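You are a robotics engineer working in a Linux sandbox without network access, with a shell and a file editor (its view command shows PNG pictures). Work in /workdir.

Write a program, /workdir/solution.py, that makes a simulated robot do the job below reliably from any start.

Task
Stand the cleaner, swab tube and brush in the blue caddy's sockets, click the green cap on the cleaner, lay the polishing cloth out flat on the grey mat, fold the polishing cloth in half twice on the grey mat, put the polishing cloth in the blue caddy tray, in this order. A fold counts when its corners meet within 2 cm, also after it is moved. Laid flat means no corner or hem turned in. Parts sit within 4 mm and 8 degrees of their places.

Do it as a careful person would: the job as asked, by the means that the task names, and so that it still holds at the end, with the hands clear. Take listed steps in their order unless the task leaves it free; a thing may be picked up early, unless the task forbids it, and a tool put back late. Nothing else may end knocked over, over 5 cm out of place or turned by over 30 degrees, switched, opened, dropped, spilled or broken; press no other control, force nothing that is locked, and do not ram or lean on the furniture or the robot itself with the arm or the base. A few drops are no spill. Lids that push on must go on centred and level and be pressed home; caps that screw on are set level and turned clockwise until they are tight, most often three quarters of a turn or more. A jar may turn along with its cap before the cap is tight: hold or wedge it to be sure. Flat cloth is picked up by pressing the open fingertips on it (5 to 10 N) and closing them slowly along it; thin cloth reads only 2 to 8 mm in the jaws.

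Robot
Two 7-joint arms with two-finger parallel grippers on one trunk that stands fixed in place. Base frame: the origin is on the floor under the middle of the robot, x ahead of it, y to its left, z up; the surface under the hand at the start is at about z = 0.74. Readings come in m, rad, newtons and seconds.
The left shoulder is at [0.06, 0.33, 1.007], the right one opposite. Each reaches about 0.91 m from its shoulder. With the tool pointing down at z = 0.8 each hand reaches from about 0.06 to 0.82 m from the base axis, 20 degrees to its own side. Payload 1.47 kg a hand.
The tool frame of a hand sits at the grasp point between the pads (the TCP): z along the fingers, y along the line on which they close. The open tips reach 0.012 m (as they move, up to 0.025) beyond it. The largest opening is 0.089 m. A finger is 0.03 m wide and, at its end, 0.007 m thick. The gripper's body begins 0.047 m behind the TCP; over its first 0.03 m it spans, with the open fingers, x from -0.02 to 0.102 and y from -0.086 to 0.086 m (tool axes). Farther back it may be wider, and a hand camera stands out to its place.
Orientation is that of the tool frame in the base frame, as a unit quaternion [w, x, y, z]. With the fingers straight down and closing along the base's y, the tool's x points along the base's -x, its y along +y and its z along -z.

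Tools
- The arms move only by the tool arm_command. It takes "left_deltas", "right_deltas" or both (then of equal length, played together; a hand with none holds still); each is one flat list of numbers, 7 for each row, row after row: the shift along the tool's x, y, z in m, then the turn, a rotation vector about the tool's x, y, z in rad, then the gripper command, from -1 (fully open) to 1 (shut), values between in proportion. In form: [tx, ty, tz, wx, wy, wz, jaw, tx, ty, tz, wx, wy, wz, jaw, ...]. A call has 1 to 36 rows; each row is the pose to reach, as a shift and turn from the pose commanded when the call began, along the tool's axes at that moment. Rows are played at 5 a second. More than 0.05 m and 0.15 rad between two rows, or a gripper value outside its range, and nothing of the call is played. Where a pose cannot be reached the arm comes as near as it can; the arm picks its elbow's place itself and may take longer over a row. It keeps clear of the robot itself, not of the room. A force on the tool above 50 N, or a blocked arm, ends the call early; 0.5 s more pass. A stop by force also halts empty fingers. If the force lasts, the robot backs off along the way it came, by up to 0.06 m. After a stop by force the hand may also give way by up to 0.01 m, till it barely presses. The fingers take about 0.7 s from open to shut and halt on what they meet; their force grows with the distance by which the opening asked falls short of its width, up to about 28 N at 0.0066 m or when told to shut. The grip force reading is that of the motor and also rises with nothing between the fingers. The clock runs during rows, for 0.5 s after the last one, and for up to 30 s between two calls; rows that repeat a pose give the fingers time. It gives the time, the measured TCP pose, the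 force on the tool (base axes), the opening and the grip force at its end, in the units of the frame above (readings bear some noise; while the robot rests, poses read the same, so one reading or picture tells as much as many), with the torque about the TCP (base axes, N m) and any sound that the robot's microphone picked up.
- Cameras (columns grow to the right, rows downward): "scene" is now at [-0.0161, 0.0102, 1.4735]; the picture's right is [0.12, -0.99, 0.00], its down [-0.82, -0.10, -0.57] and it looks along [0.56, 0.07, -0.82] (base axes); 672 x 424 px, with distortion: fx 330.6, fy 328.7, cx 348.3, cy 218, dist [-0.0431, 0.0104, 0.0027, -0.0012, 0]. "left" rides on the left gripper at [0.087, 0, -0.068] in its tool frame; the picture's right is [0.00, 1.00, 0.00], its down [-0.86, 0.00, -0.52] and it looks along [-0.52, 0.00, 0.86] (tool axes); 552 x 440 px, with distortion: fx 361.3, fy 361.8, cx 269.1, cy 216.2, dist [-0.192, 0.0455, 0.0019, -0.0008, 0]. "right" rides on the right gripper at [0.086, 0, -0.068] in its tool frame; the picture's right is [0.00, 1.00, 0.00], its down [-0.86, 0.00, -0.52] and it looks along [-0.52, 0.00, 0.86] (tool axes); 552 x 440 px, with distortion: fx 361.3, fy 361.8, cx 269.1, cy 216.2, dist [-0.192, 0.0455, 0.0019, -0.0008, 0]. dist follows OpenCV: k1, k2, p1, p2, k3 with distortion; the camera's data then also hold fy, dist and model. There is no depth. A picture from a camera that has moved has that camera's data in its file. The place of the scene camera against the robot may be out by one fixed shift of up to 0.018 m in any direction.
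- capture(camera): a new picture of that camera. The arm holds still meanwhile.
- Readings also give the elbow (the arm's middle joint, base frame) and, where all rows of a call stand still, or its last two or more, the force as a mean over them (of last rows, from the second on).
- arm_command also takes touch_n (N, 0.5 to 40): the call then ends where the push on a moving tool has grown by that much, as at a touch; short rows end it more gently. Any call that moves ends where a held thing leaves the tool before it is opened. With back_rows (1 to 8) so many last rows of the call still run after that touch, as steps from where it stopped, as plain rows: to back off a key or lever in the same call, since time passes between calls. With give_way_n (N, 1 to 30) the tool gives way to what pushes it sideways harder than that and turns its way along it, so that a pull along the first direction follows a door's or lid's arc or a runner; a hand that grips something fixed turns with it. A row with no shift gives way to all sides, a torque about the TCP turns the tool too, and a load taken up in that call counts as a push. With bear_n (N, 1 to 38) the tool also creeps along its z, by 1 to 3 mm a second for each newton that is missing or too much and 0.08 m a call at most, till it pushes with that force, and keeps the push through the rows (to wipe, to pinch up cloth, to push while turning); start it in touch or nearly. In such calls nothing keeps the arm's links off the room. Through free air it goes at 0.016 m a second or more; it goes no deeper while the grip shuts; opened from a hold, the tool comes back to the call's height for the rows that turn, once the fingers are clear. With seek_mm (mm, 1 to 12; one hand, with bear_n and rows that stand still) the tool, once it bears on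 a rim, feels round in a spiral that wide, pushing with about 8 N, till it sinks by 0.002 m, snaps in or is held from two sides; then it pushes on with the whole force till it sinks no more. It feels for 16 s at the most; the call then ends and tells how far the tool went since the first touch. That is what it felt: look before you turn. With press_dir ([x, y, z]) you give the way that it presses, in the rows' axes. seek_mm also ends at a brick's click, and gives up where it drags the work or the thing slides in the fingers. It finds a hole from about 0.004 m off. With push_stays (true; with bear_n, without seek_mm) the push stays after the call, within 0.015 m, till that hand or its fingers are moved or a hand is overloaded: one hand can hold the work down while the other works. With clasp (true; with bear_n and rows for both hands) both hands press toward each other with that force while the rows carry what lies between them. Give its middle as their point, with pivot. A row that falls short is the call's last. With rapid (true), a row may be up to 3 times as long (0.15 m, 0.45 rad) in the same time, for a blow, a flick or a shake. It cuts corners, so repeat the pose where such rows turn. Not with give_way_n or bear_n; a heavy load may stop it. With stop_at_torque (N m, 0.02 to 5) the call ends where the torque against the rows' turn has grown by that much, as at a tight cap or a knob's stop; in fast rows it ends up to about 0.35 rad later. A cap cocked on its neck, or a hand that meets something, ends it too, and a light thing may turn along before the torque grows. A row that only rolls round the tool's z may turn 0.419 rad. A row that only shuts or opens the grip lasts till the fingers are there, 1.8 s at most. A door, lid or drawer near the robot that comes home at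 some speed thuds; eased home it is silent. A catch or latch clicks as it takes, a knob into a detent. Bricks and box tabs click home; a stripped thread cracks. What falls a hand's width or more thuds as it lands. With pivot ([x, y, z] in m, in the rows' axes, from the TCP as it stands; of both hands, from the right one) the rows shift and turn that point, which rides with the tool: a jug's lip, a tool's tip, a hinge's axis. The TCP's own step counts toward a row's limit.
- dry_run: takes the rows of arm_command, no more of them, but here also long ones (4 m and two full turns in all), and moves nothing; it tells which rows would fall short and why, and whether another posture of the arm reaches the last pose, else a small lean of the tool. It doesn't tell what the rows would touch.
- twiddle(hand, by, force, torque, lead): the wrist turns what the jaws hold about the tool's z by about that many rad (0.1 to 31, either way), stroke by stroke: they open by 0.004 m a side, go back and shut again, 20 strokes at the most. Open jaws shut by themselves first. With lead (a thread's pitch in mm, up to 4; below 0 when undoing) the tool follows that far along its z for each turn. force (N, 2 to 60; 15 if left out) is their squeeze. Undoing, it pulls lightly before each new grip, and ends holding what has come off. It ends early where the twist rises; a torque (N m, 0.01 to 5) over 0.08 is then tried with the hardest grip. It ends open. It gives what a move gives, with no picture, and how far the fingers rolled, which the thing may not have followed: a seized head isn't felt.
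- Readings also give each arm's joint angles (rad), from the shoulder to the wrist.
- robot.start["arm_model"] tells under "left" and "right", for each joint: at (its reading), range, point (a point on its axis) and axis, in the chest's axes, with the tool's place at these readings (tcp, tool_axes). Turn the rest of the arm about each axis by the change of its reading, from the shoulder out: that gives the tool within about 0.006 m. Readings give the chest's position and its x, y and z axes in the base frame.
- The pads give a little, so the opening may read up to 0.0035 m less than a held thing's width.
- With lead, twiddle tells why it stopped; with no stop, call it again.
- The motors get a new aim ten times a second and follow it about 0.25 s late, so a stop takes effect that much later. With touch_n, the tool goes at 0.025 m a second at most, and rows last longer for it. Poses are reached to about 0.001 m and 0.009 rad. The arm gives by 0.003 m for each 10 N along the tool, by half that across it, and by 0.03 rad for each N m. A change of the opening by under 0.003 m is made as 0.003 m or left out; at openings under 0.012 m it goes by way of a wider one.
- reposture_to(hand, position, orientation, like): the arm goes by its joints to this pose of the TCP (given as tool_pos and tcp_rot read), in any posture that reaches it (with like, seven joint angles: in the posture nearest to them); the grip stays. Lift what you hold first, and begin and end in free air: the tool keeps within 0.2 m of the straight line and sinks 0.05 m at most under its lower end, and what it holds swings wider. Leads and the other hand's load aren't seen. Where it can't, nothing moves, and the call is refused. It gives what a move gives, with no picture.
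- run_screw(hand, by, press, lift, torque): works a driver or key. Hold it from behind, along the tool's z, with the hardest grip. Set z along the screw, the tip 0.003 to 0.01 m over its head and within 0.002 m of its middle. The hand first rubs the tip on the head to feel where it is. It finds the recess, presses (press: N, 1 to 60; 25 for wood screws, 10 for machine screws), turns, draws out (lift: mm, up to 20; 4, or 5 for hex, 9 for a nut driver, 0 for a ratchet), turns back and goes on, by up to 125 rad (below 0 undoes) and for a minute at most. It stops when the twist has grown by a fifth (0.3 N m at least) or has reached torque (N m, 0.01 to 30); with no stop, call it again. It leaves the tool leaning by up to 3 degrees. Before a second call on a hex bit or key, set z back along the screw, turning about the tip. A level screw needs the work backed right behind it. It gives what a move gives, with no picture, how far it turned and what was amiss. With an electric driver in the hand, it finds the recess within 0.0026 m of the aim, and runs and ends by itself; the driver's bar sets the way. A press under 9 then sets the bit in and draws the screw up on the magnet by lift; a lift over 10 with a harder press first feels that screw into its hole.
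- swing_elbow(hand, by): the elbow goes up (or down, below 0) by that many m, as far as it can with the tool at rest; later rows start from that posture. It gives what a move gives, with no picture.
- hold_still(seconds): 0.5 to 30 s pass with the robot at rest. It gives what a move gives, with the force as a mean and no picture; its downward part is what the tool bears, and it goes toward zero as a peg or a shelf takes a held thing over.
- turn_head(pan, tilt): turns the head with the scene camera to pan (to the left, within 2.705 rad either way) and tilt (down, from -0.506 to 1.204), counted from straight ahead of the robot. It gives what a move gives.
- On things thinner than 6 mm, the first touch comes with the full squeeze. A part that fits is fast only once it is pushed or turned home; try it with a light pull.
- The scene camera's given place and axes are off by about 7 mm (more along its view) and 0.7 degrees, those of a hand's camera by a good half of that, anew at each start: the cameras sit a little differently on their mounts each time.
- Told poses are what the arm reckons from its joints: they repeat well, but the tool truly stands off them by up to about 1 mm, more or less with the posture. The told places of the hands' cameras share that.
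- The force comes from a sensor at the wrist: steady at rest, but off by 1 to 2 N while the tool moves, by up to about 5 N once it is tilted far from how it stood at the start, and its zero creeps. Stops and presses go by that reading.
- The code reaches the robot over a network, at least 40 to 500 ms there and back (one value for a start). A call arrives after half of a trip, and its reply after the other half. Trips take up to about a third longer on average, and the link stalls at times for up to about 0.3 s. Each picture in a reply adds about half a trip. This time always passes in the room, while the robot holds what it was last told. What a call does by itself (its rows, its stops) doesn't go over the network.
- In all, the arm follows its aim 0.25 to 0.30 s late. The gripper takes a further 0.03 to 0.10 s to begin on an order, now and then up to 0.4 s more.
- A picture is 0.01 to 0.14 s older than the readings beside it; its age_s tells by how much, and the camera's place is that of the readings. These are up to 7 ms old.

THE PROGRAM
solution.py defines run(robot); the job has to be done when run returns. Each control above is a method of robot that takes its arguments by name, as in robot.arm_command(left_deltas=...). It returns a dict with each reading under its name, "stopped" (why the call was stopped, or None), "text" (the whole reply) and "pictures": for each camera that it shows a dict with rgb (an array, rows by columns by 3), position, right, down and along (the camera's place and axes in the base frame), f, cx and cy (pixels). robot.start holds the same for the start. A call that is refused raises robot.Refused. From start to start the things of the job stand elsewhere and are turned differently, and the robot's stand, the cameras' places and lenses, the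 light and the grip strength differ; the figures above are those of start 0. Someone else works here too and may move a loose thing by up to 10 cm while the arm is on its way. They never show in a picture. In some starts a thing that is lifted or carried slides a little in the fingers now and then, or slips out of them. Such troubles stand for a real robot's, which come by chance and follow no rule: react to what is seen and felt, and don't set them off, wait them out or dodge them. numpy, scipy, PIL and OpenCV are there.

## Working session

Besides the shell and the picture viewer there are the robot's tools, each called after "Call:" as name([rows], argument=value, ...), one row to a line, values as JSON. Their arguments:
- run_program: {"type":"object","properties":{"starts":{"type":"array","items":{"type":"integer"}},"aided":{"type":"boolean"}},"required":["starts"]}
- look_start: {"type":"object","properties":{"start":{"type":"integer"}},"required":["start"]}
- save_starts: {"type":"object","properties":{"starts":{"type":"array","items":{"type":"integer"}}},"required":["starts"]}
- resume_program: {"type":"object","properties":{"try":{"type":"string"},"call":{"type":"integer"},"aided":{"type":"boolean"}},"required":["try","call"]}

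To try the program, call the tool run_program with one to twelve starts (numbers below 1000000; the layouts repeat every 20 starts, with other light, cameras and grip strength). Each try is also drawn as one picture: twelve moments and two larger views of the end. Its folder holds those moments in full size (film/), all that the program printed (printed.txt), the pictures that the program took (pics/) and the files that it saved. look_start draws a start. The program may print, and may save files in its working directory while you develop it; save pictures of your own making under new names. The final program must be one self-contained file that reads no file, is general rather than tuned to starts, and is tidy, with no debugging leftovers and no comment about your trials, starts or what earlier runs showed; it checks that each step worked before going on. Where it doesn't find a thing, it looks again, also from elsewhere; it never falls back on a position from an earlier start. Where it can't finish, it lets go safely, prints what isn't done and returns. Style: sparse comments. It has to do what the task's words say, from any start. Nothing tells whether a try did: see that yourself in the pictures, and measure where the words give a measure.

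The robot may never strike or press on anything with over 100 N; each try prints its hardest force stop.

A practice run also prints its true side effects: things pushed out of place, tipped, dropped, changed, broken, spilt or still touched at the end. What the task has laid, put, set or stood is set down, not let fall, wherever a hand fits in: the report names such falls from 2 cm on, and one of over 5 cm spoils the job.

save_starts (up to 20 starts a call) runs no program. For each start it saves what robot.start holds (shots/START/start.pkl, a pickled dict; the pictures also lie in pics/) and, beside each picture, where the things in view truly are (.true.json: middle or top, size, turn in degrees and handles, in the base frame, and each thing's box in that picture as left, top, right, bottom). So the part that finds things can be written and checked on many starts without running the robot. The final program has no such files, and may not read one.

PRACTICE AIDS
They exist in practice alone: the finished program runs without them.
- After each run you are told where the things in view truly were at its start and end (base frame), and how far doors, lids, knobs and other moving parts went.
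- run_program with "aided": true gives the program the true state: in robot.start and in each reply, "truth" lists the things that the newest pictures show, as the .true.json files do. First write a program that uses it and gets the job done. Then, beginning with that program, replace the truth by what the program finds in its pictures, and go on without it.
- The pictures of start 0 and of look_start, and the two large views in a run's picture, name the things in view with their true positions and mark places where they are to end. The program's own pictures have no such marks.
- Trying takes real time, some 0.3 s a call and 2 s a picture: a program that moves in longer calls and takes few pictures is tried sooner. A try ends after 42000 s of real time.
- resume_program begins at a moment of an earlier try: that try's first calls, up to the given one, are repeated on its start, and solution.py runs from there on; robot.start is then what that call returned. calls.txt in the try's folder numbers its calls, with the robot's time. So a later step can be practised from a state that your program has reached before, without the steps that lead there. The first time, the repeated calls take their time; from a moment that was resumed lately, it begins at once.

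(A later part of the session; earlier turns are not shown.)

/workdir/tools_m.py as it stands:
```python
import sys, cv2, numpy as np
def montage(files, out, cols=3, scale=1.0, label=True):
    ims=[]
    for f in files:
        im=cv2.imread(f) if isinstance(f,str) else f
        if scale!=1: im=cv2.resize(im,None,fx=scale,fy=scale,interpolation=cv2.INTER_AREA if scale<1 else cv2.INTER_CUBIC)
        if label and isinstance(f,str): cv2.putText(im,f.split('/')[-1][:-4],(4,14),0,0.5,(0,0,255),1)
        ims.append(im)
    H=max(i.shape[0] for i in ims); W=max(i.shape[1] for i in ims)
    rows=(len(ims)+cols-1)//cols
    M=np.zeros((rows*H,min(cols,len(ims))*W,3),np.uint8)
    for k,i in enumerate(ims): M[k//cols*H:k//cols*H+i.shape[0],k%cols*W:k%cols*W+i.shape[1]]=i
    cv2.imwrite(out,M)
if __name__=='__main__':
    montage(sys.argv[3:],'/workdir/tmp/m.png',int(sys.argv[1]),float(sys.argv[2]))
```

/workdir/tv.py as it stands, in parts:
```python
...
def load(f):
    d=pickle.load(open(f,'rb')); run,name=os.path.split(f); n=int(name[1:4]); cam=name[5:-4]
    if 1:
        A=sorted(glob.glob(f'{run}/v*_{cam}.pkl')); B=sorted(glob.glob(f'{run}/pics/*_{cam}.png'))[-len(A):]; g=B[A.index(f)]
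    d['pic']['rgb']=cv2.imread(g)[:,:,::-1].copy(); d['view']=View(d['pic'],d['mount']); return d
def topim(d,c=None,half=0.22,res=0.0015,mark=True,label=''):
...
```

```bash
cd /workdir; cat src/b_mat.py src/c_caddy.py src/c_cloth_see.py src/z_dev.py
```

```text
# ---------------------------------------------------------------- the mat

MAT_SIDE = 0.36


class Mat:
    """The grey mat; its frame (ahead, left, up from its middle) is the frame of the work."""

    def __init__(self, x, y, z, angle):
        self.centre, self.z, self.angle = np.array([x, y]), z, angle
        self.ahead = heading(angle)
        self.left = perp(self.ahead)

    def point(self, ahead=0.0, left=0.0, up=0.0):
        return lifted(self.centre + ahead * self.ahead + left * self.left, self.z + up)

    def local(self, xy):
        return (np.asarray(xy)[..., :2] - self.centre) @ np.array([self.ahead, self.left]).T


def plan_grid(centre, half, cell, z):
    """Points of a level square, x along the rows and y along the columns."""
    steps = np.arange(-half, half + cell / 2, cell)
    return lifted(np.stack(np.meshgrid(steps, steps, indexing="ij"), -1) + np.asarray(centre)[:2], z)


def chroma(rgb):
    rgb = np.asarray(rgb, np.float32)
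    return np.ptp(rgb, axis=-1) / (rgb.max(-1) + 8)


def rough_mat(view, z):
    """The square that is plain grey inside and lighter all round, or None."""
    cell, best = 0.005, (0.0, None)
    grid = plan_grid((0.55, 0.0), 0.6, cell, z)
    plan = view.sample(view.rgb, grid).astype(np.float32)
    light = np.log(plan.mean(-1) + 5)
    plain = ((chroma(plan) < 0.3) & (plan.mean(-1) > 35)).astype(np.float32)
    along = np.linspace(-0.16, 0.16, 17)
    for angle in np.radians(np.arange(-20, 21, 4)):
        score = np.zeros_like(light)
        for normal in (heading(angle + k * np.pi / 2) for k in range(4)):
            def shifted(image, out, side):
                return np.roll(image, tuple(-np.rint((out * normal + side * perp(normal)) / cell).astype(int)), (0, 1))
            for side in along:
                inner, outer = MAT_SIDE / 2 - 0.008, MAT_SIDE / 2 + 0.008
                step = np.clip(shifted(light, outer, side) - shifted(light, inner, side), -0.3, 0.3) / 0.3
                score += step * shifted(plain, outer, side) * shifted(plain, inner, side) / (4 * len(along))
        where = np.unravel_index(np.argmax(score), score.shape)
        if score[where] > best[0]:
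            best = (score[where], Mat(*grid[where], angle))
    return best[1] if best[0] > 0.4 else None


def mat_edge_pixels(view, mat, search):
    """Pixels on the mat's four edges, and the edge that each belongs to."""
    pixels, edges = [], []
    across = np.arange(-search - 0.004, search + 0.004, 0.0005)
    for k in range(4):
        normal = heading(mat.angle + k * np.pi / 2)
        feet = mat.centre + MAT_SIDE / 2 * normal + np.linspace(-0.168, 0.168, 43)[:, None] * perp(normal)
        strips = view.sample(view.rgb.astype(np.float32), lifted(feet[:, None] + across[:, None] * normal, mat.z))
        slopes = ndimage.gaussian_filter1d(strips.mean(-1), 2.0, order=1)
        for foot, strip, slope in zip(feet, strips, slopes):
            i = 8 + int(np.argmax(slope[8:-8]))
            inner, outer = strip[i - 8], strip[i + 8]
            if inner.mean() > 35 and 1.2 < outer.mean() / inner.mean() < 2.6 and chroma([inner, outer]).max() < 0.3:
                weight = np.maximum(slope[i - 6:i + 7] - 0.3 * slope[i], 0)
                offset = weight @ across[i - 6:i + 7] / weight.sum()
                pixels.append(view.project(lifted(foot + offset * normal, mat.z)))
                edges.append(k)
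    return np.reshape(pixels, (-1, 2)), np.array(edges, int)


def calibrate(pictures, mat):
    """Fit the mat and each camera's mount to the mat's edges. pictures: one list for each camera."""
    def mount(x, n):
        return x[5 + 6 * n:11 + 6 * n]

    def misfit(x, found):
        errors = []
        for n, picture, (pixels, edges) in found:
            normals = heading(x[3] + edges * np.pi / 2).T
            points = View(picture, mount(x, n)).on_plane(pixels, x[2])[:, :2]
            errors.append((np.sum((points - x[:2]) * normals, 1) - MAT_SIDE / 2 - x[4]) / 0.0004)
        spread = np.r_[0.001, np.tile([0.004] * 3 + [0.008] * 3, len(pictures))]
        return np.concatenate(errors + [x[4:] / spread])

    x = np.r_[mat.centre, mat.z, mat.angle, np.zeros(1 + 6 * len(pictures))]
    for search in (0.035, 0.012, 0.004):
        found = [(n, p, mat_edge_pixels(View(p, mount(x, n)), Mat(*x[:4]), search))
                 for n, shots in enumerate(pictures) for p in shots]
        fit = least_squares(misfit, x, args=(found,), loss="cauchy", f_scale=search * 250, x_scale=0.001)
        x = fit.x
    good = np.abs(fit.fun) < 2.5
    if good.sum() < 50 * len(found) or good.mean() < 0.7:
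        return None, []
    return Mat(*x[:4]), [mount(x, n) for n in range(len(pictures))]


# ---------------------------------------------------------------- seeing the caddy

RIM_HEIGHT, FLOOR_HEIGHT = 0.032, 0.004


def blueness(rgb):
    red, green, blue = np.moveaxis(np.asarray(rgb, np.float32), -1, 0)
    return (blue - red) / (blue + 8)


def fit_ring(view, guess, z, radius, search=0.012):
    """Centre of a socket's bright rim of this outer radius near guess, or None."""
    cell = 0.0005
    grid = plan_grid(guess, search + radius + 0.002, cell, z)
    plan = view.sample(view.rgb.astype(np.float32), grid)
    light = np.log(plan.mean(-1) + 5)
    distance = np.linalg.norm(plan_grid((0, 0), radius + 0.001, cell, 0), axis=-1)
    rim, bore = np.abs(distance - radius + 0.0016) < 0.001, np.abs(distance - radius + 0.0062) < 0.001
    score = cv2.filter2D(light, -1, rim / rim.sum() - bore / bore.sum())
    score *= cv2.filter2D((blueness(plan) > 0.2).astype(np.float32), -1, rim / rim.sum()) ** 4
    score[np.linalg.norm(grid[..., :2] - guess[:2], axis=-1) > search] = 0
    centre = grid[np.unravel_index(np.argmax(score), score.shape)][:2]
    spokes = heading(np.linspace(0, 2 * np.pi, 72, endpoint=False)).T
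    radii = np.arange(radius - 0.008, radius - 0.001, 0.0001)
    profile = view.sample(view.rgb.mean(-1).astype(np.float32), lifted(centre + spokes[:, None] * radii[:, None], z))
    slope = ndimage.gaussian_filter1d(profile, 4, order=1)
    points = centre + spokes * radii[slope.argmax(1), None]
    fit = least_squares(lambda c: np.linalg.norm(points - c[:2], axis=1) - c[2], np.r_[centre, radius - 0.004],
                        loss="cauchy", f_scale=0.0003)
    if score.max() < 0.15 or np.mean(np.abs(fit.fun) < 0.0007) < 0.55:
        return None
    return fit.x[:2]


# ---------------------------------------------------------------- seeing the cloth

def yellowness(rgb):
    """About 1 on the cloth, 0 elsewhere, and in proportion across its outline."""
    rgb = cv2.GaussianBlur(rgb.astype(np.float32), (0, 0), 0.6)
    red, green, blue = np.moveaxis(rgb, -1, 0)
    excess = np.minimum(red, green) - blue
    sure = (excess > 0.25 * rgb.max(-1) + 4) & (green > 0.68 * red) & (green < 1.2 * red)
    weight = cv2.erode(sure.astype(np.float32), np.ones((3, 3)))
    level = cv2.blur(excess * weight, (9, 9)) / (cv2.blur(weight, (9, 9)) + 1e-6)
    edge = np.clip(excess / np.maximum(level, 20), 0, 1) * (level > 0)
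    return np.maximum(edge, weight)


class Corner:
    """A bend of the outline: its tip, the two edges leaving it, and how straight and long they run."""

    def __init__(self, ring, index):
        arms = [ring[(index + way * np.arange(1, 330)) % len(ring)] for way in (1, -1)]
        middles = [arm[6:36].mean(0) for arm in arms]
        self.edges = [np.linalg.svd(arm[6:36] - m, full_matrices=False)[2][0] for arm, m in zip(arms, middles)]
        self.edges = [e * np.sign(e @ (m - ring[index])) for e, m in zip(self.edges, middles)]
        self.angle = np.degrees(np.arccos(np.clip(self.edges[0] @ self.edges[1], -1, 1)))
        self.inward = unit(self.edges[0] + self.edges[1])
        run = np.linalg.lstsq(np.array([self.edges[0], -self.edges[1]]).T, middles[1] - middles[0], rcond=None)[0]
        self.tip = middles[0] + run[0] * self.edges[0]
        self.blunt = np.linalg.norm(self.tip - ring[index])
        self.index = index
        self.lengths = []
        for arm, middle, edge in zip(arms, middles, self.edges):
            off = np.abs((arm - middle) @ perp(edge)) > 0.0015 + 0.06 * np.linalg.norm(arm - middle, axis=1)
            off[:6], off[-1] = False, True
            self.lengths.append(np.argmax(off) * 0.001)


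class Outline:
    """The cloth's outline on the table top, counter-clockwise in steps of 1 mm."""

    CELL = 0.001

    def __init__(self, view, centre, z):
        self.view, self.z = view, z
        self.grid = plan_grid(centre, 0.4, self.CELL, z)
        plan = view.sample(yellowness(view.rgb), self.grid)
        mask = cv2.morphologyEx((plan > 0.5).astype(np.uint8), cv2.MORPH_OPEN, np.ones((3, 3)))
        contours = cv2.findContours(mask, cv2.RETR_EXTERNAL, cv2.CHAIN_APPROX_NONE)[0]
        contour = max(contours, key=cv2.contourArea, default=np.zeros((1, 1, 2), np.int32))
        self.mask = cv2.drawContours(np.zeros_like(mask), [contour], -1, 1, -1)
        self.area = self.mask.sum() * self.CELL ** 2
        self.corners = []
        if self.area < 0.004:
            return
        self.centre = self.grid[self.mask > 0].mean(0)[:2]
        ring = ndimage.gaussian_filter1d(self.grid[contour[:, 0, 1], contour[:, 0, 0], :2], 1.5, 0, mode="wrap")
        if cv2.contourArea(ring.astype(np.float32), True) < 0:
            ring = ring[::-1]
        run = np.r_[0, np.cumsum(np.linalg.norm(np.diff(ring, axis=0), axis=1))]
        self.ring = ring = np.stack([np.interp(np.arange(0, run[-1], 0.001), run, c) for c in ring.T], -1)
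        before, after = ring - np.roll(ring, 16, 0), np.roll(ring, -16, 0) - ring
        turn = np.arctan2(np.sum(perp(before.T).T * after, 1), np.sum(before * after, 1))
        peaks = (turn == ndimage.maximum_filter1d(turn, 31, mode="wrap")) & (turn > 0.6)
        self.corners = [Corner(ring, i) for i in np.flatnonzero(peaks)]


# ---------------------------------------------------------------- DEV
import pickle as _pk, time as _tm
_T0 = _tm.time(); _LOG = open('log.txt', 'w'); TRUTH = {}; _N = [0]
def log(*a):
    with np.printoptions(precision=4, suppress=True, linewidth=200):
        print('[%d]' % _N[0], *a, file=_LOG, flush=True)
_call = Rig.call
def _dev_call(self, control, **a):
    r = _call(self, control, **a); _N[0] += 1
    for t in r.get('truth') or []: TRUTH[t['name']] = t
    if control == 'capture':
        c = a['camera']; h = {'left': self.left, 'right': self.right}.get(c)
        p = dict(r['pictures'][c]); p['rgb'] = None
        _pk.dump(dict(pic=p, mount=h.mount if h else np.zeros(6), truth=dict(TRUTH), state={k: v for k, v in self.state.items() if k not in ('pictures', 'arm_model', 'truth', 'text')}), open('v%03d_%s.pkl' % (_N[0], c), 'wb'))
        t = TRUTH.get('polishing cloth')
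        if t and 'own_corners' in t: log('  pic', c, t['own_corners'], t['lies_open'], t['top_z'])
    else:
        opts = {k: v for k, v in a.items() if not k.endswith('_deltas')}
        for h in self.hands:
            if h.name + '_deltas' in a or a.get('hand') == h.name:
                log('  .', h.name[0], 't%.0f r%.0f' % (r['time'], _tm.time() - _T0), np.round(h.pose, 3), 'w', h.width, 'F', h.read('force'), opts or '', (r['stopped'] or '')[:90], '|' + r['text'].split('\n')[-1][:200] if not r['text'].split('\n')[-1].startswith(('head', 'stopped')) else '')
    return r
Rig.call = _dev_call
_init = Rig.__init__
def _dev_init(self, robot):
    _init(self, robot)
    for t in robot.start.get('truth') or []: TRUTH[t['name']] = t
Rig.__init__ = _dev_init
_KEYS = {0.4514: 0, 0.4545: 1, 0.4513: 2, 0.3882: 3, 0.4318: 4, 0.3903: 5, 0.4376: 6, 0.483: 7, 0.4424: 8, 0.438: 9}
def which(rig): return _KEYS.get(rig.robot.start['left_tool_pos'][0], -1)
```

```bash
cd /workdir; cat exp/lib2.py exp/e5.py; cat tv.py tc.py
```

```text
class Job(Rig):
    def park(self, hand):
        hand.go(hand.at(z=max(hand.position[2], 0.95)), self.parked(hand))
    def parked(self, hand):
        return hand.at(xy=(0.38, self.mat.centre[1] + hand.side * 0.36), z=1.02, yaw=hand.side * 2.7, tilt=(0, 0), gap=OPEN)
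    def survey(self):
        self.mat = rough_mat(View(self.state['pictures']['scene']), 0.74)
        self.move({h: [self.parked(h)] for h in self.hands})
        shots = []
        for h in self.hands:
            shots.append([])
            for turn, height, slant in ((0, 0.42, 0.1), (-1.3, 0.40, 0.35), (0.0, 0.30, 0.45), (1.3, 0.34, 0.0)):
                m = self.mat.point()
                h.go(h.leaned(h.viewpoint(m, height, h.easy_yaw(m) + turn * h.side, slant)))
                v = h.look(); shots[-1].append(v.picture)
                if len(shots[0]) == 1: self.mat = rough_mat(v, 0.74)
            self.park(h)
        self.mat, mounts = calibrate(shots, self.mat)
        self.left.mount, self.right.mount = mounts
        log('MAT', self.mat.centre, self.mat.z, self.mat.angle, *mounts)
    def items(self):
        h, z0 = self.right, self.mat.z
        tray = np.array(TRUTH['blue caddy tray']['top'])[:2]
        m = self.mat.point(-0.16, -0.25)
        h.go(h.leaned(h.viewpoint(m, 0.42, -2.6, 0.0))); h.look()
        socks = {}
        for name, dy, rad, grip_z, wid, syaw in (('screen cleaner', 0.07, 0.0222, 0.062, 0.034, -np.pi), ('swab tube', 0, 0.0188, 0.060, 0.028, -1.5 * np.pi), ('dust brush', -0.064, 0.0158, 0.060, 0.023, -1.5 * np.pi), ('cleaner cap', 0.07, 0, 0.031, 0.029, -np.pi)):
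            s = tray + [0.128, dy]
            lean = 0.0
            while h.stretch(np.r_[s, z0 + (0.16 if name == 'cleaner cap' else 0.12), syaw, -lean * heading(syaw), 0]) > 0.635 and lean < 0.4: lean += 0.05
            p = np.array(TRUTH[name]['centre'])[:2]
            others = [np.array(TRUTH[n]['centre'])[:2] - p for n in ('screen cleaner', 'swab tube', 'dust brush', 'cleaner cap') if n != name and n in TRUTH]
            def clear(yaw): return min([np.hypot(max(abs(o @ heading(yaw)) - 0.015, 0), max(abs(o @ perp(heading(yaw))) - 0.05, 0)) for o in others] + [0.05]) - 0.002 * abs(yaw - syaw)
            yaw = max(h.easy_yaw(p) + np.linspace(-1.9, 1.9, 39), key=clear)
            h.go(h.at(z=max(h.position[2], z0 + 0.17)), h.viewpoint(lifted(p, z0 + 0.05), 0.2, yaw + (1.4 if yaw < -3 else -1.4), 0.3)); h.look()
            top = h.at(xy=p, z=z0 + 0.15, yaw=yaw, tilt=-lean * heading(yaw), gap=wid + 0.025)
            h.go(top); h.look()
            p = np.array(TRUTH[name]['centre'])[:2]; top[:2] = p
            h.go(top, h.at(top, z=z0 + grip_z + 0.03)); h.go(h.at(top, z=z0 + grip_z), touch_n=4); h.look()
            h.grip([wid + 0.01, wid + 0.003, wid - 0.004, 0, 0]); log('GRIP', name, h.width, lean)
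            hz = h.position[2] - z0
            h.go(h.at(z=z0 + hz + 0.12)); h.look()
            over = h.at(xy=s, z=z0 + hz + (0.125 if name == 'cleaner cap' else 0.05), yaw=syaw, tilt=-lean * heading(syaw))
            look = h.at(over, xy=s + 0.04 * heading(syaw))
            h.go(h.at(look, xy=s - [0.1, 0], z=z0 + hz + 0.125), look)
            v = h.look()
            if rad:
                socks[dy] = fit_ring(v, s, z0 + RIM_HEIGHT, rad); log('SOCKET', name, socks[dy] - tray)
            over[:2] = socks[dy]
            h.go(over); h.go(h.at(over, z=z0 + hz + (0.109 if name == 'cleaner cap' else 0.038))); h.look()
            h.go(h.at(over, z=z0 + hz + (0.06 if name == 'cleaner cap' else -0.002)), step=0.004, touch_n=4)
            log('SEAT', name, h.position[2] - z0 - hz)
            if name == 'cleaner cap':
                h.look()
                r = h.grip([0] * 12, bear_n=30); log('PRESS', h.position[2] - z0 - hz, repr(r['text'][-300:]), [k for k in r])
                h.go(h.at(z=h.position[2] + 0.002)); h.look()
            h.grip([wid + 0.012] * 3); h.go(h.at(z=z0 + 0.16)); h.look()
            log('END', name, TRUTH[name], np.array(TRUTH[name]['centre'])[:2] - tray)
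        self.park(h)

    # cloth
    def see(self, h, target=None):
        m = self.mat.point(0, 0.05) if target is None else lifted(target, self.mat.z)
        h.go(h.at(z=max(h.position[2], 0.88)), h.leaned(h.viewpoint(m, 0.44, h.easy_yaw(m), 0.0)))
        o = Outline(h.look(), m, self.mat.z + 0.001)
        C = np.array(TRUTH['polishing cloth']['own_corners'])
        o.true = {}
        for c in o.corners:
            d = np.linalg.norm(C[:, :2] - c.tip, axis=1); k = int(np.argmin(d))
            if d[k] < 0.012 and C[k, 2] < 0.75 and min(c.lengths) > 0.03 and 65 < c.angle < 110 and np.sort(d)[1] > 0.04: o.true[k] = c
        log('SEE area %.4f' % o.area, list(o.true))
        return o
    def pinch(self, spots, gap=0.036):
        """spots: hand -> (xy, yaw)"""
        z = self.mat.z + tip_reach(gap)
        tops = {h: h.at(xy=xy, z=z + 0.09, yaw=yaw, tilt=(0, 0), gap=gap) for h, (xy, yaw) in spots.items()}
        self.move({h: [t, h.at(t, z=z + 0.012)] for h, t in tops.items()})
        for h, t in tops.items():
            h.go(h.at(t, z=z - 0.004), step=0.004, touch_n=3)
            if self.mode == 0: h.grip([gap] * 2 + list(np.linspace(gap, 0, 6)) + [0, 0], bear_n=7)
            else:
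                self.call('arm_command', **{h.name + '_deltas': [v for g in [gap] * 2 + list(np.linspace(gap, 0, 6)) + [0, 0] for v in (0, 0, 0.0016, 0, 0, 0, jaw_command(g))]}); h.gap = 0
        self.move({h: [h.at(z=z + 0.03)] for h in tops}, step=0.015)
        log('PINCH', [h.width for h in tops])
        return all(h.width > 0.0008 for h in tops)
    def corner_spot(self, h, c, inset=0.032):
        xy = c.tip + inset * c.inward
        return xy, nearest_turn(bearing(c.inward), h.easy_yaw(xy), np.pi)
    def kite(self, h, length=0.40, keep=False):
        a, b = self.mat.point(0.02, -0.12 * h.side), self.mat.point(0.02, 0.29 * h.side)
        p = h.pose; z = self.mat.z
        h.go(h.at(p, z=p[2] + 0.12), h.leaned(h.at(p, xy=(a + b) / 2, z=z + length + 0.04)), h.leaned(h.at(p, xy=a, z=z + length + 0.04)), step=0.04)
        h.go(h.leaned(h.at(p, xy=a, z=z + length)), h.leaned(h.at(p, xy=a + 0.55 * (b - a), z=z + 0.55 * length)), h.at(p, xy=b, z=z + 0.045), step=0.03)
        log('KITE', h.width)
        if not keep: self.release([h])
    def release(self, hands, gap=0.04):
        self.move({h: [h.at(gap=gap), h.at(gap=gap), h.at(gap=gap, z=h.position[2] + 0.03), h.at(gap=gap, z=0.88)] for h in hands})
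    def lay(self, inwards, keep=None, hang=0.30):
        """inwards: hand -> angle of the cloth's bisector relative to the hand's yaw"""
        L, R = self.hands; m = self.mat
        span = min(np.linalg.norm(L.position - R.position), 0.2)
        def both(ahead, up, span):
            return {h: h.leaned(h.at(xy=m.point(ahead, h.side * span / 2), z=m.z + up, tilt=(0, 0), yaw=yaws[h])) for h in self.hands}
        yaws = {h: nearest_turn(-h.side * np.pi / 4 - inwards[h], h.easy_yaw(m.point(-0.05, h.side * 0.12)) + 0.3 * h.side) for h in self.hands}
        up = both(-0.02, hang + 0.05, 0.21)
        self.move({h: [h.at(z=m.z + 0.18), up[h]] for h in self.hands})
        wide = both(-0.02, hang + 0.05, 0.40)
        self.move({h: [wide[h]] for h in self.hands}, step=0.01, touch_n=3)
        span = np.linalg.norm(L.position - R.position); log('SPAN', span, L.width, R.width)
        self.call('capture', camera='scene')
        span -= 0.006
        path = [both(0.2, hang + 0.04, span), both(0.2, hang + 0.01, span), both(0.02, 0.55 * hang, span), both(-0.11, 0.05, span), both(-0.135, 0.03, span)]
        self.move({h: [p[h] for p in path] for h in self.hands}, step=0.03)
        log('LAID', L.width, R.width)
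        self.release([h for h in self.hands if h is not keep])
        return span
    def spread(self):
        L, R = self.hands
        o = self.see(L, self.mat.point(0, 0.2))
        for attempt in range(6):
            C = o.true
            if len(C) == 4 and TRUTH['polishing cloth']['lies_open'] > 0.95: log('FLAT', attempt); return True
            pairs = [(C[a], C[(a + 1) % 4]) for a in C if (a + 1) % 4 in C and np.linalg.norm(C[a].tip - C[(a + 1) % 4].tip) > 0.14]
            if pairs:
                a, b = sorted(max(pairs, key=lambda p: abs(p[0].tip[1] - p[1].tip[1]) - 0.2 * (p[0].tip[0] + p[1].tip[0])), key=lambda c: -c.tip[1])
                log('PAIR', a.tip, b.tip)
                spots = {L: self.corner_spot(L, a), R: self.corner_spot(R, b)}
                if self.pinch(spots): self.lay({L: bearing(a.inward) - spots[L][1], R: bearing(b.inward) - spots[R][1]})
                else: self.release(self.hands)
                self.park(R)
            elif C:
                k = max(C, key=lambda k: min(C[k].lengths)); a = C[k]; spot = self.corner_spot(L, a); log('SINGLE', k)
                if self.pinch({L: spot}):
                    self.kite(L, keep=True)
                    o = self.see(R, self.mat.point(0, 0.05))
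                    adj = [o.true[j % 4] for j in (k - 1, k + 1) if j % 4 in o.true]
                    if not adj and (k + 2) % 4 in o.true:
                        c = o.true[(k + 2) % 4]; i = int(np.argmax(c.lengths)); e = c.edges[i]; n = c.edges[1 - i]; n = unit(n - (n @ e) * e)
                        xy = c.tip + np.clip(c.lengths[i] - 0.03, 0.04, 0.08) * e + 0.015 * n; log('HEM', c.lengths)
                        s2 = (xy, nearest_turn(bearing(n), R.easy_yaw(xy), np.pi))
                        if self.pinch({R: s2}):
                            self.lay({L: bearing(a.inward) - spot[1], R: np.pi / 4 - nearest_turn(s2[1], 0, np.pi) * 0 + np.pi * 0.75}, keep=L, hang=0.25)
                            o = self.see(R, self.mat.point(0, 0.0))
                            adj = [o.true[j % 4] for j in (k - 1, k + 1) if j % 4 in o.true]
                    if adj:
                        b = adj[0]; s2 = self.corner_spot(R, b)
                        if self.pinch({R: s2}): self.lay({L: bearing(a.inward) - spot[1], R: bearing(b.inward) - s2[1]})
                self.release(self.hands); self.park(R)
            else:
                far = o.ring[np.argmax(np.linalg.norm(o.ring - o.centre, axis=1))]; d = unit(o.centre - far); xy = far + 0.03 * d; log('ANY')
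                if self.pinch({L: (xy, nearest_turn(bearing(d), L.easy_yaw(xy), np.pi))}): self.kite(L, 0.36)
                else: self.release([L])
            o = self.see(L, self.mat.point(0, 0.05))
            if _tm.time() - _T0 > 1200: break
def run(robot):
    j = Job(robot); j.mode = which(j) % 2
    j.survey()
    try: j.items()
    except Exception as e:
        import traceback; log(traceback.format_exc()); j.park(j.right)
    j.spread()
import sys,glob,pickle,os
sys.path.insert(0,'/workdir/src')
from a_core import *
from tools_m import montage
def load(f):
    d=pickle.load(open(f,'rb')); run,name=os.path.split(f); n=int(name[1:4]); cam=name[5:-4]
    if 1:
        A=sorted(glob.glob(f'{run}/v*_{cam}.pkl')); B=sorted(glob.glob(f'{run}/pics/*_{cam}.png'))[-len(A):]; g=B[A.index(f)]
    d['pic']['rgb']=cv2.imread(g)[:,:,::-1].copy(); d['view']=View(d['pic'],d['mount']); return d
def topim(d,c=None,half=0.22,res=0.0015,mark=True,label=''):
    v=d['view']; t=d['truth'].get('polishing cloth')
    if c is None: c=t['centre'] if t else v.on_plane([276,200],0.74)
    n=int(2*half/res); a,b=np.meshgrid(np.arange(n),np.arange(n))
    im=v.sample(v.rgb,np.stack([c[0]+half-b*res,c[1]+half-a*res,np.full(a.shape,0.742)],-1))[:,:,::-1].copy()
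    if t and mark:
        for k,Q in enumerate(t['own_corners']):
            P=v.on_plane(v.project(Q),0.742); q=(int(round((c[1]+half-P[1])/res)),int(round((c[0]+half-P[0])/res)))
            cv2.circle(im,q,2,(0,0,255),1); cv2.putText(im,'%d:%d'%(k,round(1000*(Q[2]-0.74))),(q[0]+4,q[1]),0,0.35,(0,0,255),1)
    cv2.putText(im,label,(3,12),0,0.4,(255,0,0),1)
    return im
if __name__=='__main__':
    cols=int(sys.argv[1]); half=float(sys.argv[2]); res=float(sys.argv[3])
    montage([topim(load(f),None,half,res,label=f.split('start')[-1][:-4]) for f in sys.argv[4:]],'/workdir/tmp/m.png',cols)
import sys,re
from tv import *
def seen(run):
    out=[]
    for l in open(run+'/log.txt'):
        m=re.match(r'\[(\d+)\] SEE',l)
        if m: out+=glob.glob(f'{run}/v{int(m.group(1)):03d}_*.pkl')
    return out
if __name__=='__main__':
    cols=int(sys.argv[1]); half=float(sys.argv[2]); res=float(sys.argv[3]); first=int(sys.argv[4]); ims=[]
    for r in sys.argv[5:]:
        row=[topim(load(f),None,half,res,label=f.split('start')[-1][:-4]) for f in seen(r)[first:first+cols]]
        ims+=row+[np.zeros((2,2,3),np.uint8)]*(cols-len(row))
    montage(ims,'/workdir/tmp/m.png',cols)
```

```bash
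cd /workdir; python -c "
import json
t=json.load(open('shots/0/pics/000_scene.true.json')) if __import__('os').path.exists('shots/0/pics/000_scene.true.json') else None
print(json.dumps(t)[:6000])
"; ls shots/0 shots/0/pics; ls runs; ls runs/006_start18 | head -80; cat tools_m.py
```

```text
{"time_s": 0.0, "things": [{"name": "screen cleaner", "centre": [0.37, -0.151, 0.791], "size": [0.034, 0.034, 0.102], "yaw": -142.0, "tilt": 0, "foot_top_z": [0.74, 0.842], "box": [428, 241, 450, 271]}, {"name": "swab tube", "centre": [0.369, -0.209, 0.779], "size": [0.028, 0.028, 0.078], "yaw": -95.0, "tilt": 0, "foot_top_z": [0.74, 0.818], "box": [453, 246, 475, 272]}, {"name": "dust brush", "centre": [0.379, -0.258, 0.79], "size": [0.023, 0.023, 0.1], "yaw": -109.0, "tilt": 0, "foot_top_z": [0.74, 0.84], "box": [474, 242, 497, 269]}, {"name": "cleaner cap", "centre": [0.378, -0.349, 0.754], "size": [0.029, 0.029, 0.029], "yaw": -97.0, "tilt": 0, "foot_top_z": [0.74, 0.769], "box": [511, 258, 528, 275]}, {"name": "polishing cloth", "centre": [0.536, 0.263, 0.756], "corners": [[0.454, 0.215, 0.745], [0.521, 0.166, 0.746], [0.641, 0.323, 0.753], [0.534, 0.364, 0.761]], "top_z": 0.797, "own_corners": [[0.495, 0.224, 0.741], [0.555, 0.179, 0.755], [0.592, 0.328, 0.743], [0.468, 0.287, 0.741]], "lies_open": 0.27, "box": [244, 163, 316, 221]}, {"name": "grey mat", "top": [0.52, 0.04, 0.74], "size": [0.36, 0.36], "yaw": -90.0}, {"name": "blue caddy tray", "top": [0.525, -0.265, 0.744], "size": [0.194, 0.194], "yaw": -90.0}, {"name": "cleaning caddy", "centre": [0.553, -0.265, 0.756], "size": [0.2, 0.256, 0.032], "yaw": -90.0, "tilt": 0, "foot_top_z": [0.74, 0.772], "box": [436, 165, 524, 251]}, {"name": "bench supply", "centre": [0.546, -0.53, 0.81], "size": [0.11, 0.179, 0.14], "yaw": -90.0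, "tilt": 0, "foot_top_z": [0.74, 0.88], "box": [546, 158, 643, 246]}]}
shots/0:
pics
start.pkl

shots/0/pics:
000_left.json
000_left.png
000_left.true.json
000_right.json
000_right.png
000_right.true.json
000_scene.json
000_scene.png
000_scene.true.json
002_start0
003_start0
004_start0
004_start6
004_start8
004_start9
005_start0
005_start3
005_start4
005_start6
005_start8
005_start9
006_start0
006_start1
006_start18
006_start2
006_start4
006_start5
006_start7
006_start8
calls.txt
film
film.png
log.txt
pics
printed.txt
solution.py
v003_left.pkl
v005_left.pkl
v007_left.pkl
v009_left.pkl
v012_right.pkl
v014_right.pkl
v016_right.pkl
v018_right.pkl
v021_right.pkl
v023_right.pkl
v025_right.pkl
v028_right.pkl
v031_right.pkl
v033_right.pkl
v036_right.pkl
v040_right.pkl
v042_right.pkl
v044_right.pkl
v047_right.pkl
v050_right.pkl
v052_right.pkl
v055_right.pkl
v059_right.pkl
v061_right.pkl
v063_right.pkl
v066_right.pkl
v069_right.pkl
v071_right.pkl
v074_right.pkl
v078_right.pkl
v080_right.pkl
v082_right.pkl
v085_right.pkl
v088_right.pkl
v090_right.pkl
v093_right.pkl
v095_right.pkl
v098_right.pkl
v101_right.pkl
v104_left.pkl
v112_right.pkl
v120_left.pkl
v128_right.pkl
v135_scene.pkl
v139_right.pkl
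v147_left.pkl
import sys, cv2, numpy as np
def montage(files, out, cols=3, scale=1.0, label=True):
    ims=[]
    for f in files:
        im=cv2.imread(f) if isinstance(f,str) else f
        if scale!=1: im=cv2.resize(im,None,fx=scale,fy=scale,interpolation=cv2.INTER_AREA if scale<1 else cv2.INTER_CUBIC)
        if label and isinstance(f,str): cv2.putText(im,f.split('/')[-1][:-4],(4,14),0,0.5,(0,0,255),1)
        ims.append(im)
    H=max(i.shape[0] for i in ims); W=max(i.shape[1] for i in ims)
    rows=(len(ims)+cols-1)//cols
    M=np.zeros((rows*H,min(cols,len(ims))*W,3),np.uint8)
    for k,i in enumerate(ims): M[k//cols*H:k//cols*H+i.shape[0],k%cols*W:k%cols*W+i.shape[1]]=i
    cv2.imwrite(out,M)
if __name__=='__main__':
    montage(sys.argv[3:],'/workdir/tmp/m.png',int(sys.argv[1]),float(sys.argv[2]))
```

```bash
cd /workdir; python tc.py 8 0.24 0.002 0 runs/006_start0 runs/006_start1 runs/006_start2 runs/006_start4 runs/006_start5 runs/006_start7 runs/006_start8 runs/006_start18
```

```text
(no output)
```

View /workdir/tmp/m.png

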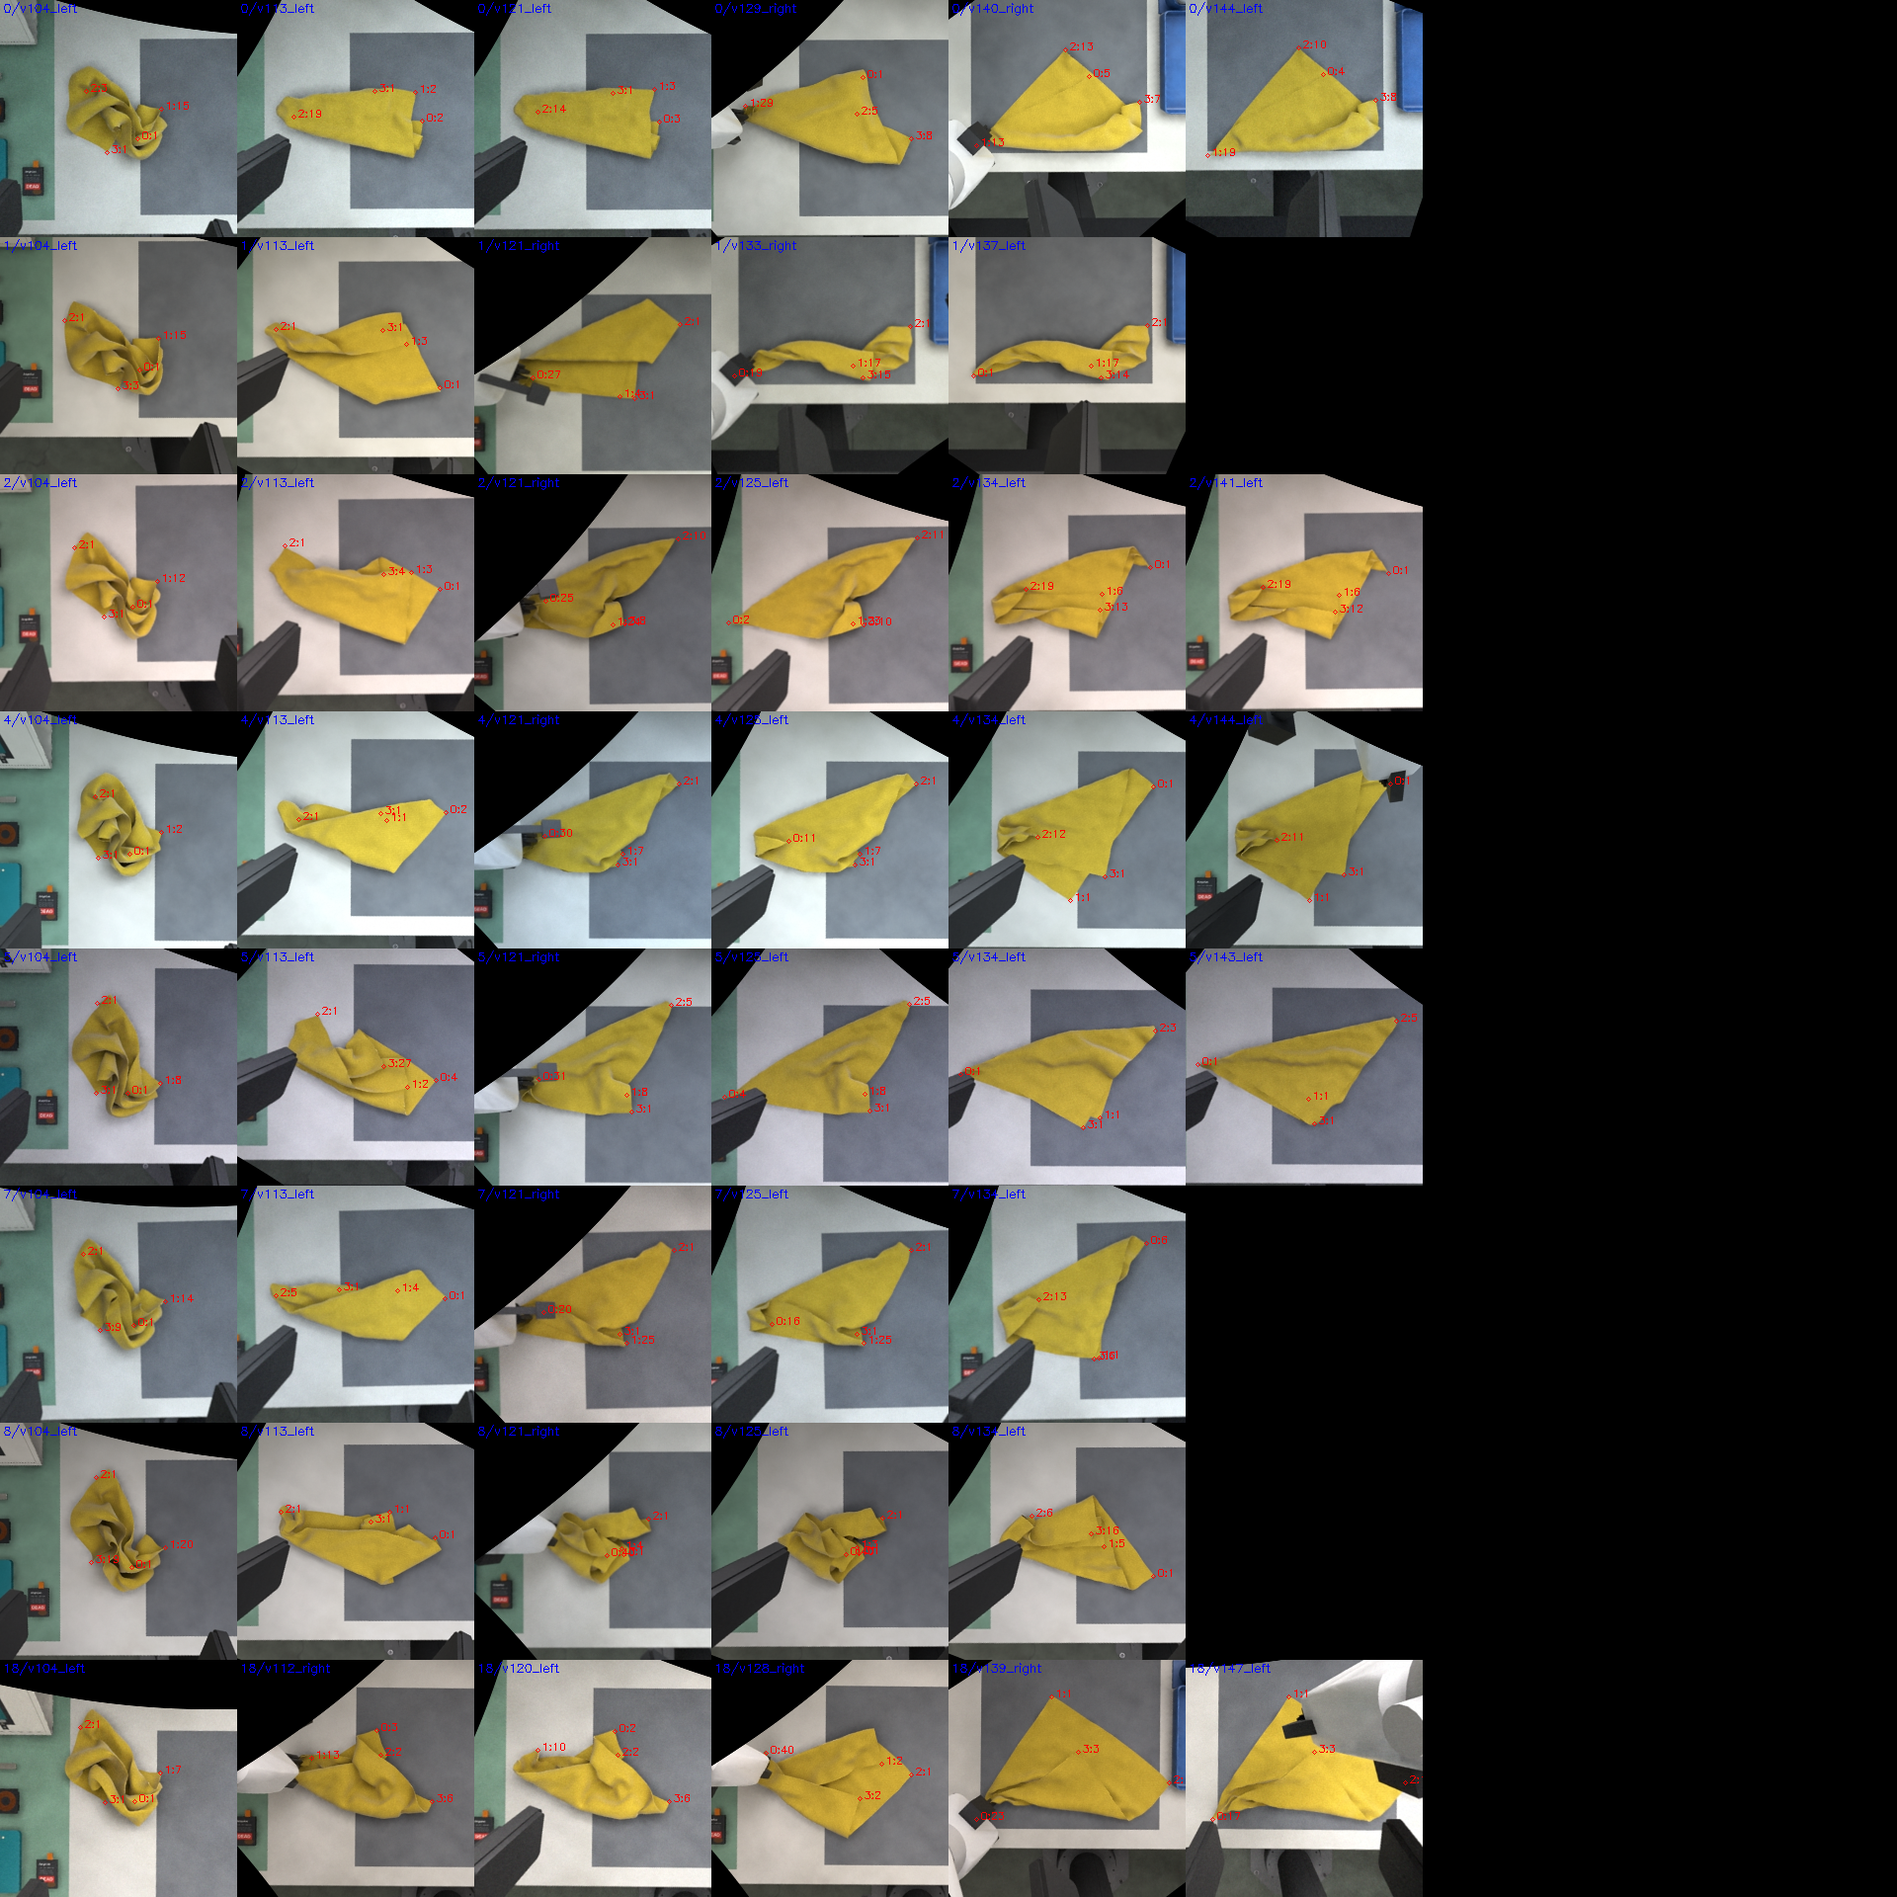

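```bash
cd /workdir; for s in 0 2 4 18; do echo == $s; grep -n -B7 -E "PINCH \[0.000[0-7]?\]|PINCH \[0.0\]" runs/006_start$s/log.txt | cut -c1-230 | grep -v "pic "; done; grep -h PINCH runs/006_*/log.txt | awk '{printf "%s ", $3 $4}'
```

```text
== 0
136-[113] SEE area 0.0284 [1]
137-[113] SINGLE 1
138-[114]   . l t194 r808 [ 0.558  0.112  0.776  2.163 -0.002  0.001  0.036] w 0.0365 F [-0.1 -0.1 -0.1]   
139-[115]   . l t196 r825 [0.559 0.112 0.767 2.156 0.001 0.002 0.036] w 0.0365 F [0.1 0.2 1.2] {'touch_n': 3} stopped in row 5 (left hand): the force on the tool changed by as much as was asked; the c 
140-[116]   . l t200 r873 [ 0.56   0.111  0.766  2.158  0.002 -0.001  0.   ] w 0.0 F [1.  0.2 5.7] {'bear_n': 7}  
141-[117]   . l t201 r881 [ 0.558  0.112  0.788  2.156 -0.005  0.003  0.   ] w 0.0 F [0.4 0.5 0.1]   
142:[117] PINCH [0.0]
== 2
167-[134] SEE area 0.0322 []
168-[134] ANY
169-[135]   . l t239 r1192 [ 0.585  0.187  0.774  1.89  -0.006  0.002  0.036] w 0.036 F [ 0.1 -0.3 -0.1]   
170-[136]   . l t240 r1206 [ 0.585  0.187  0.768  1.902 -0.002  0.001  0.036] w 0.036 F [ 0.1 -0.4  1.1] {'touch_n': 3} stopped in row 3 (left hand): the force on the tool changed by as much as was asked; the c 
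171-[137]   . l t243 r1236 [0.587 0.187 0.768 1.902 0.006 0.001 0.   ] w 0.0 F [1.3 0.3 6.8] {'bear_n': 7}  
172-[138]   . l t245 r1245 [ 0.585  0.188  0.787  1.902  0.    -0.     0.   ] w 0.0 F [-0.1 -0.7  0. ]   
173:[138] PINCH [0.0]
== 4
== 18
133-[111]   . r t180 r845 [ 0.582  0.108  1.084 -2.442  0.328  0.276  0.089] w 0.0888 F [ 0.4 -0.8  0.4]   
135-[112] SEE area 0.0267 [0]
136-[113]   . r t182 r872 [ 0.627  0.163  0.987 -2.948  0.192  0.158  0.036] w 0.0644 F [ 0.7 -0.6  0.2]   
137-[114]   . r t183 r885 [ 0.627  0.164  0.982 -2.956  0.191  0.157  0.036] w 0.0356 F [ 0.1 -0.5  0.3] {'touch_n': 3}  
138-[115]   . r t187 r937 [ 0.627  0.164  0.98  -2.956  0.189  0.155  0.036] w 0.0 F [ 0.2 -0.2  0.1]   
139-[116]   . r t190 r972 [ 0.627  0.164  0.796 -2.956  0.189  0.155  0.   ] w 0.0 F [ 0.3 -0.2  0.3]   
140:[116] PINCH [0.0]
--
175-[138]   . r t262 r1583 [ 0.58   0.06   1.083 -2.494  0.342  0.255  0.089] w 0.0888 F [ 0.3  0.1 -0.1]   
177-[139] SEE area 0.0522 [2, 1]
178-[140]   . r t264 r1602 [ 0.653  0.106  0.916 -2.818  0.089  0.073  0.036] w 0.044 F [0.2 0.1 0. ]   
179-[141]   . r t266 r1618 [ 0.653  0.106  0.904 -2.828  0.085  0.066  0.036] w 0.036 F [0.  0.1 0.1] {'touch_n': 3}  
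180-[142]   . r t269 r1647 [ 0.653  0.106  0.902 -2.828  0.083  0.066  0.036] w 0.0 F [0.2 0.  0. ]   
181-[143]   . r t272 r1663 [ 0.654  0.106  0.797 -2.828  0.085  0.066  0.   ] w 0.0 F [0.2 0.1 0.2]   
182:[143] PINCH [0.0]
[0.0035] [0.0] [0.0024] [0.0032] [0.0024] [0.0024] [0.0024] [0.0028] [0.0] [0.0028] [0.0024] [0.0] [0.0019] [0.0024] [0.0032] [0.0] [0.0032] [0.002] [0.0032] [0.0,0.0024] [0.0023] [0.0023] [0.0023] [0.0027] [0.0033] [0.0024] [0.0036] [0.0027] [0.0017] [0.0048] 
```

```bash
cd /workdir; python - <<'E'
from tv import *
ims=[]
for f in ['runs/006_start18/v139_right.pkl','runs/006_start1/v121_right.pkl','runs/006_start4/v134_left.pkl','runs/006_start0/v144_left.pkl']:
    ims.append(topim(load(f),None,0.18,0.0005,mark=False))
montage(ims,'tmp/m.png',2)
E
```

```text
(no output)
```

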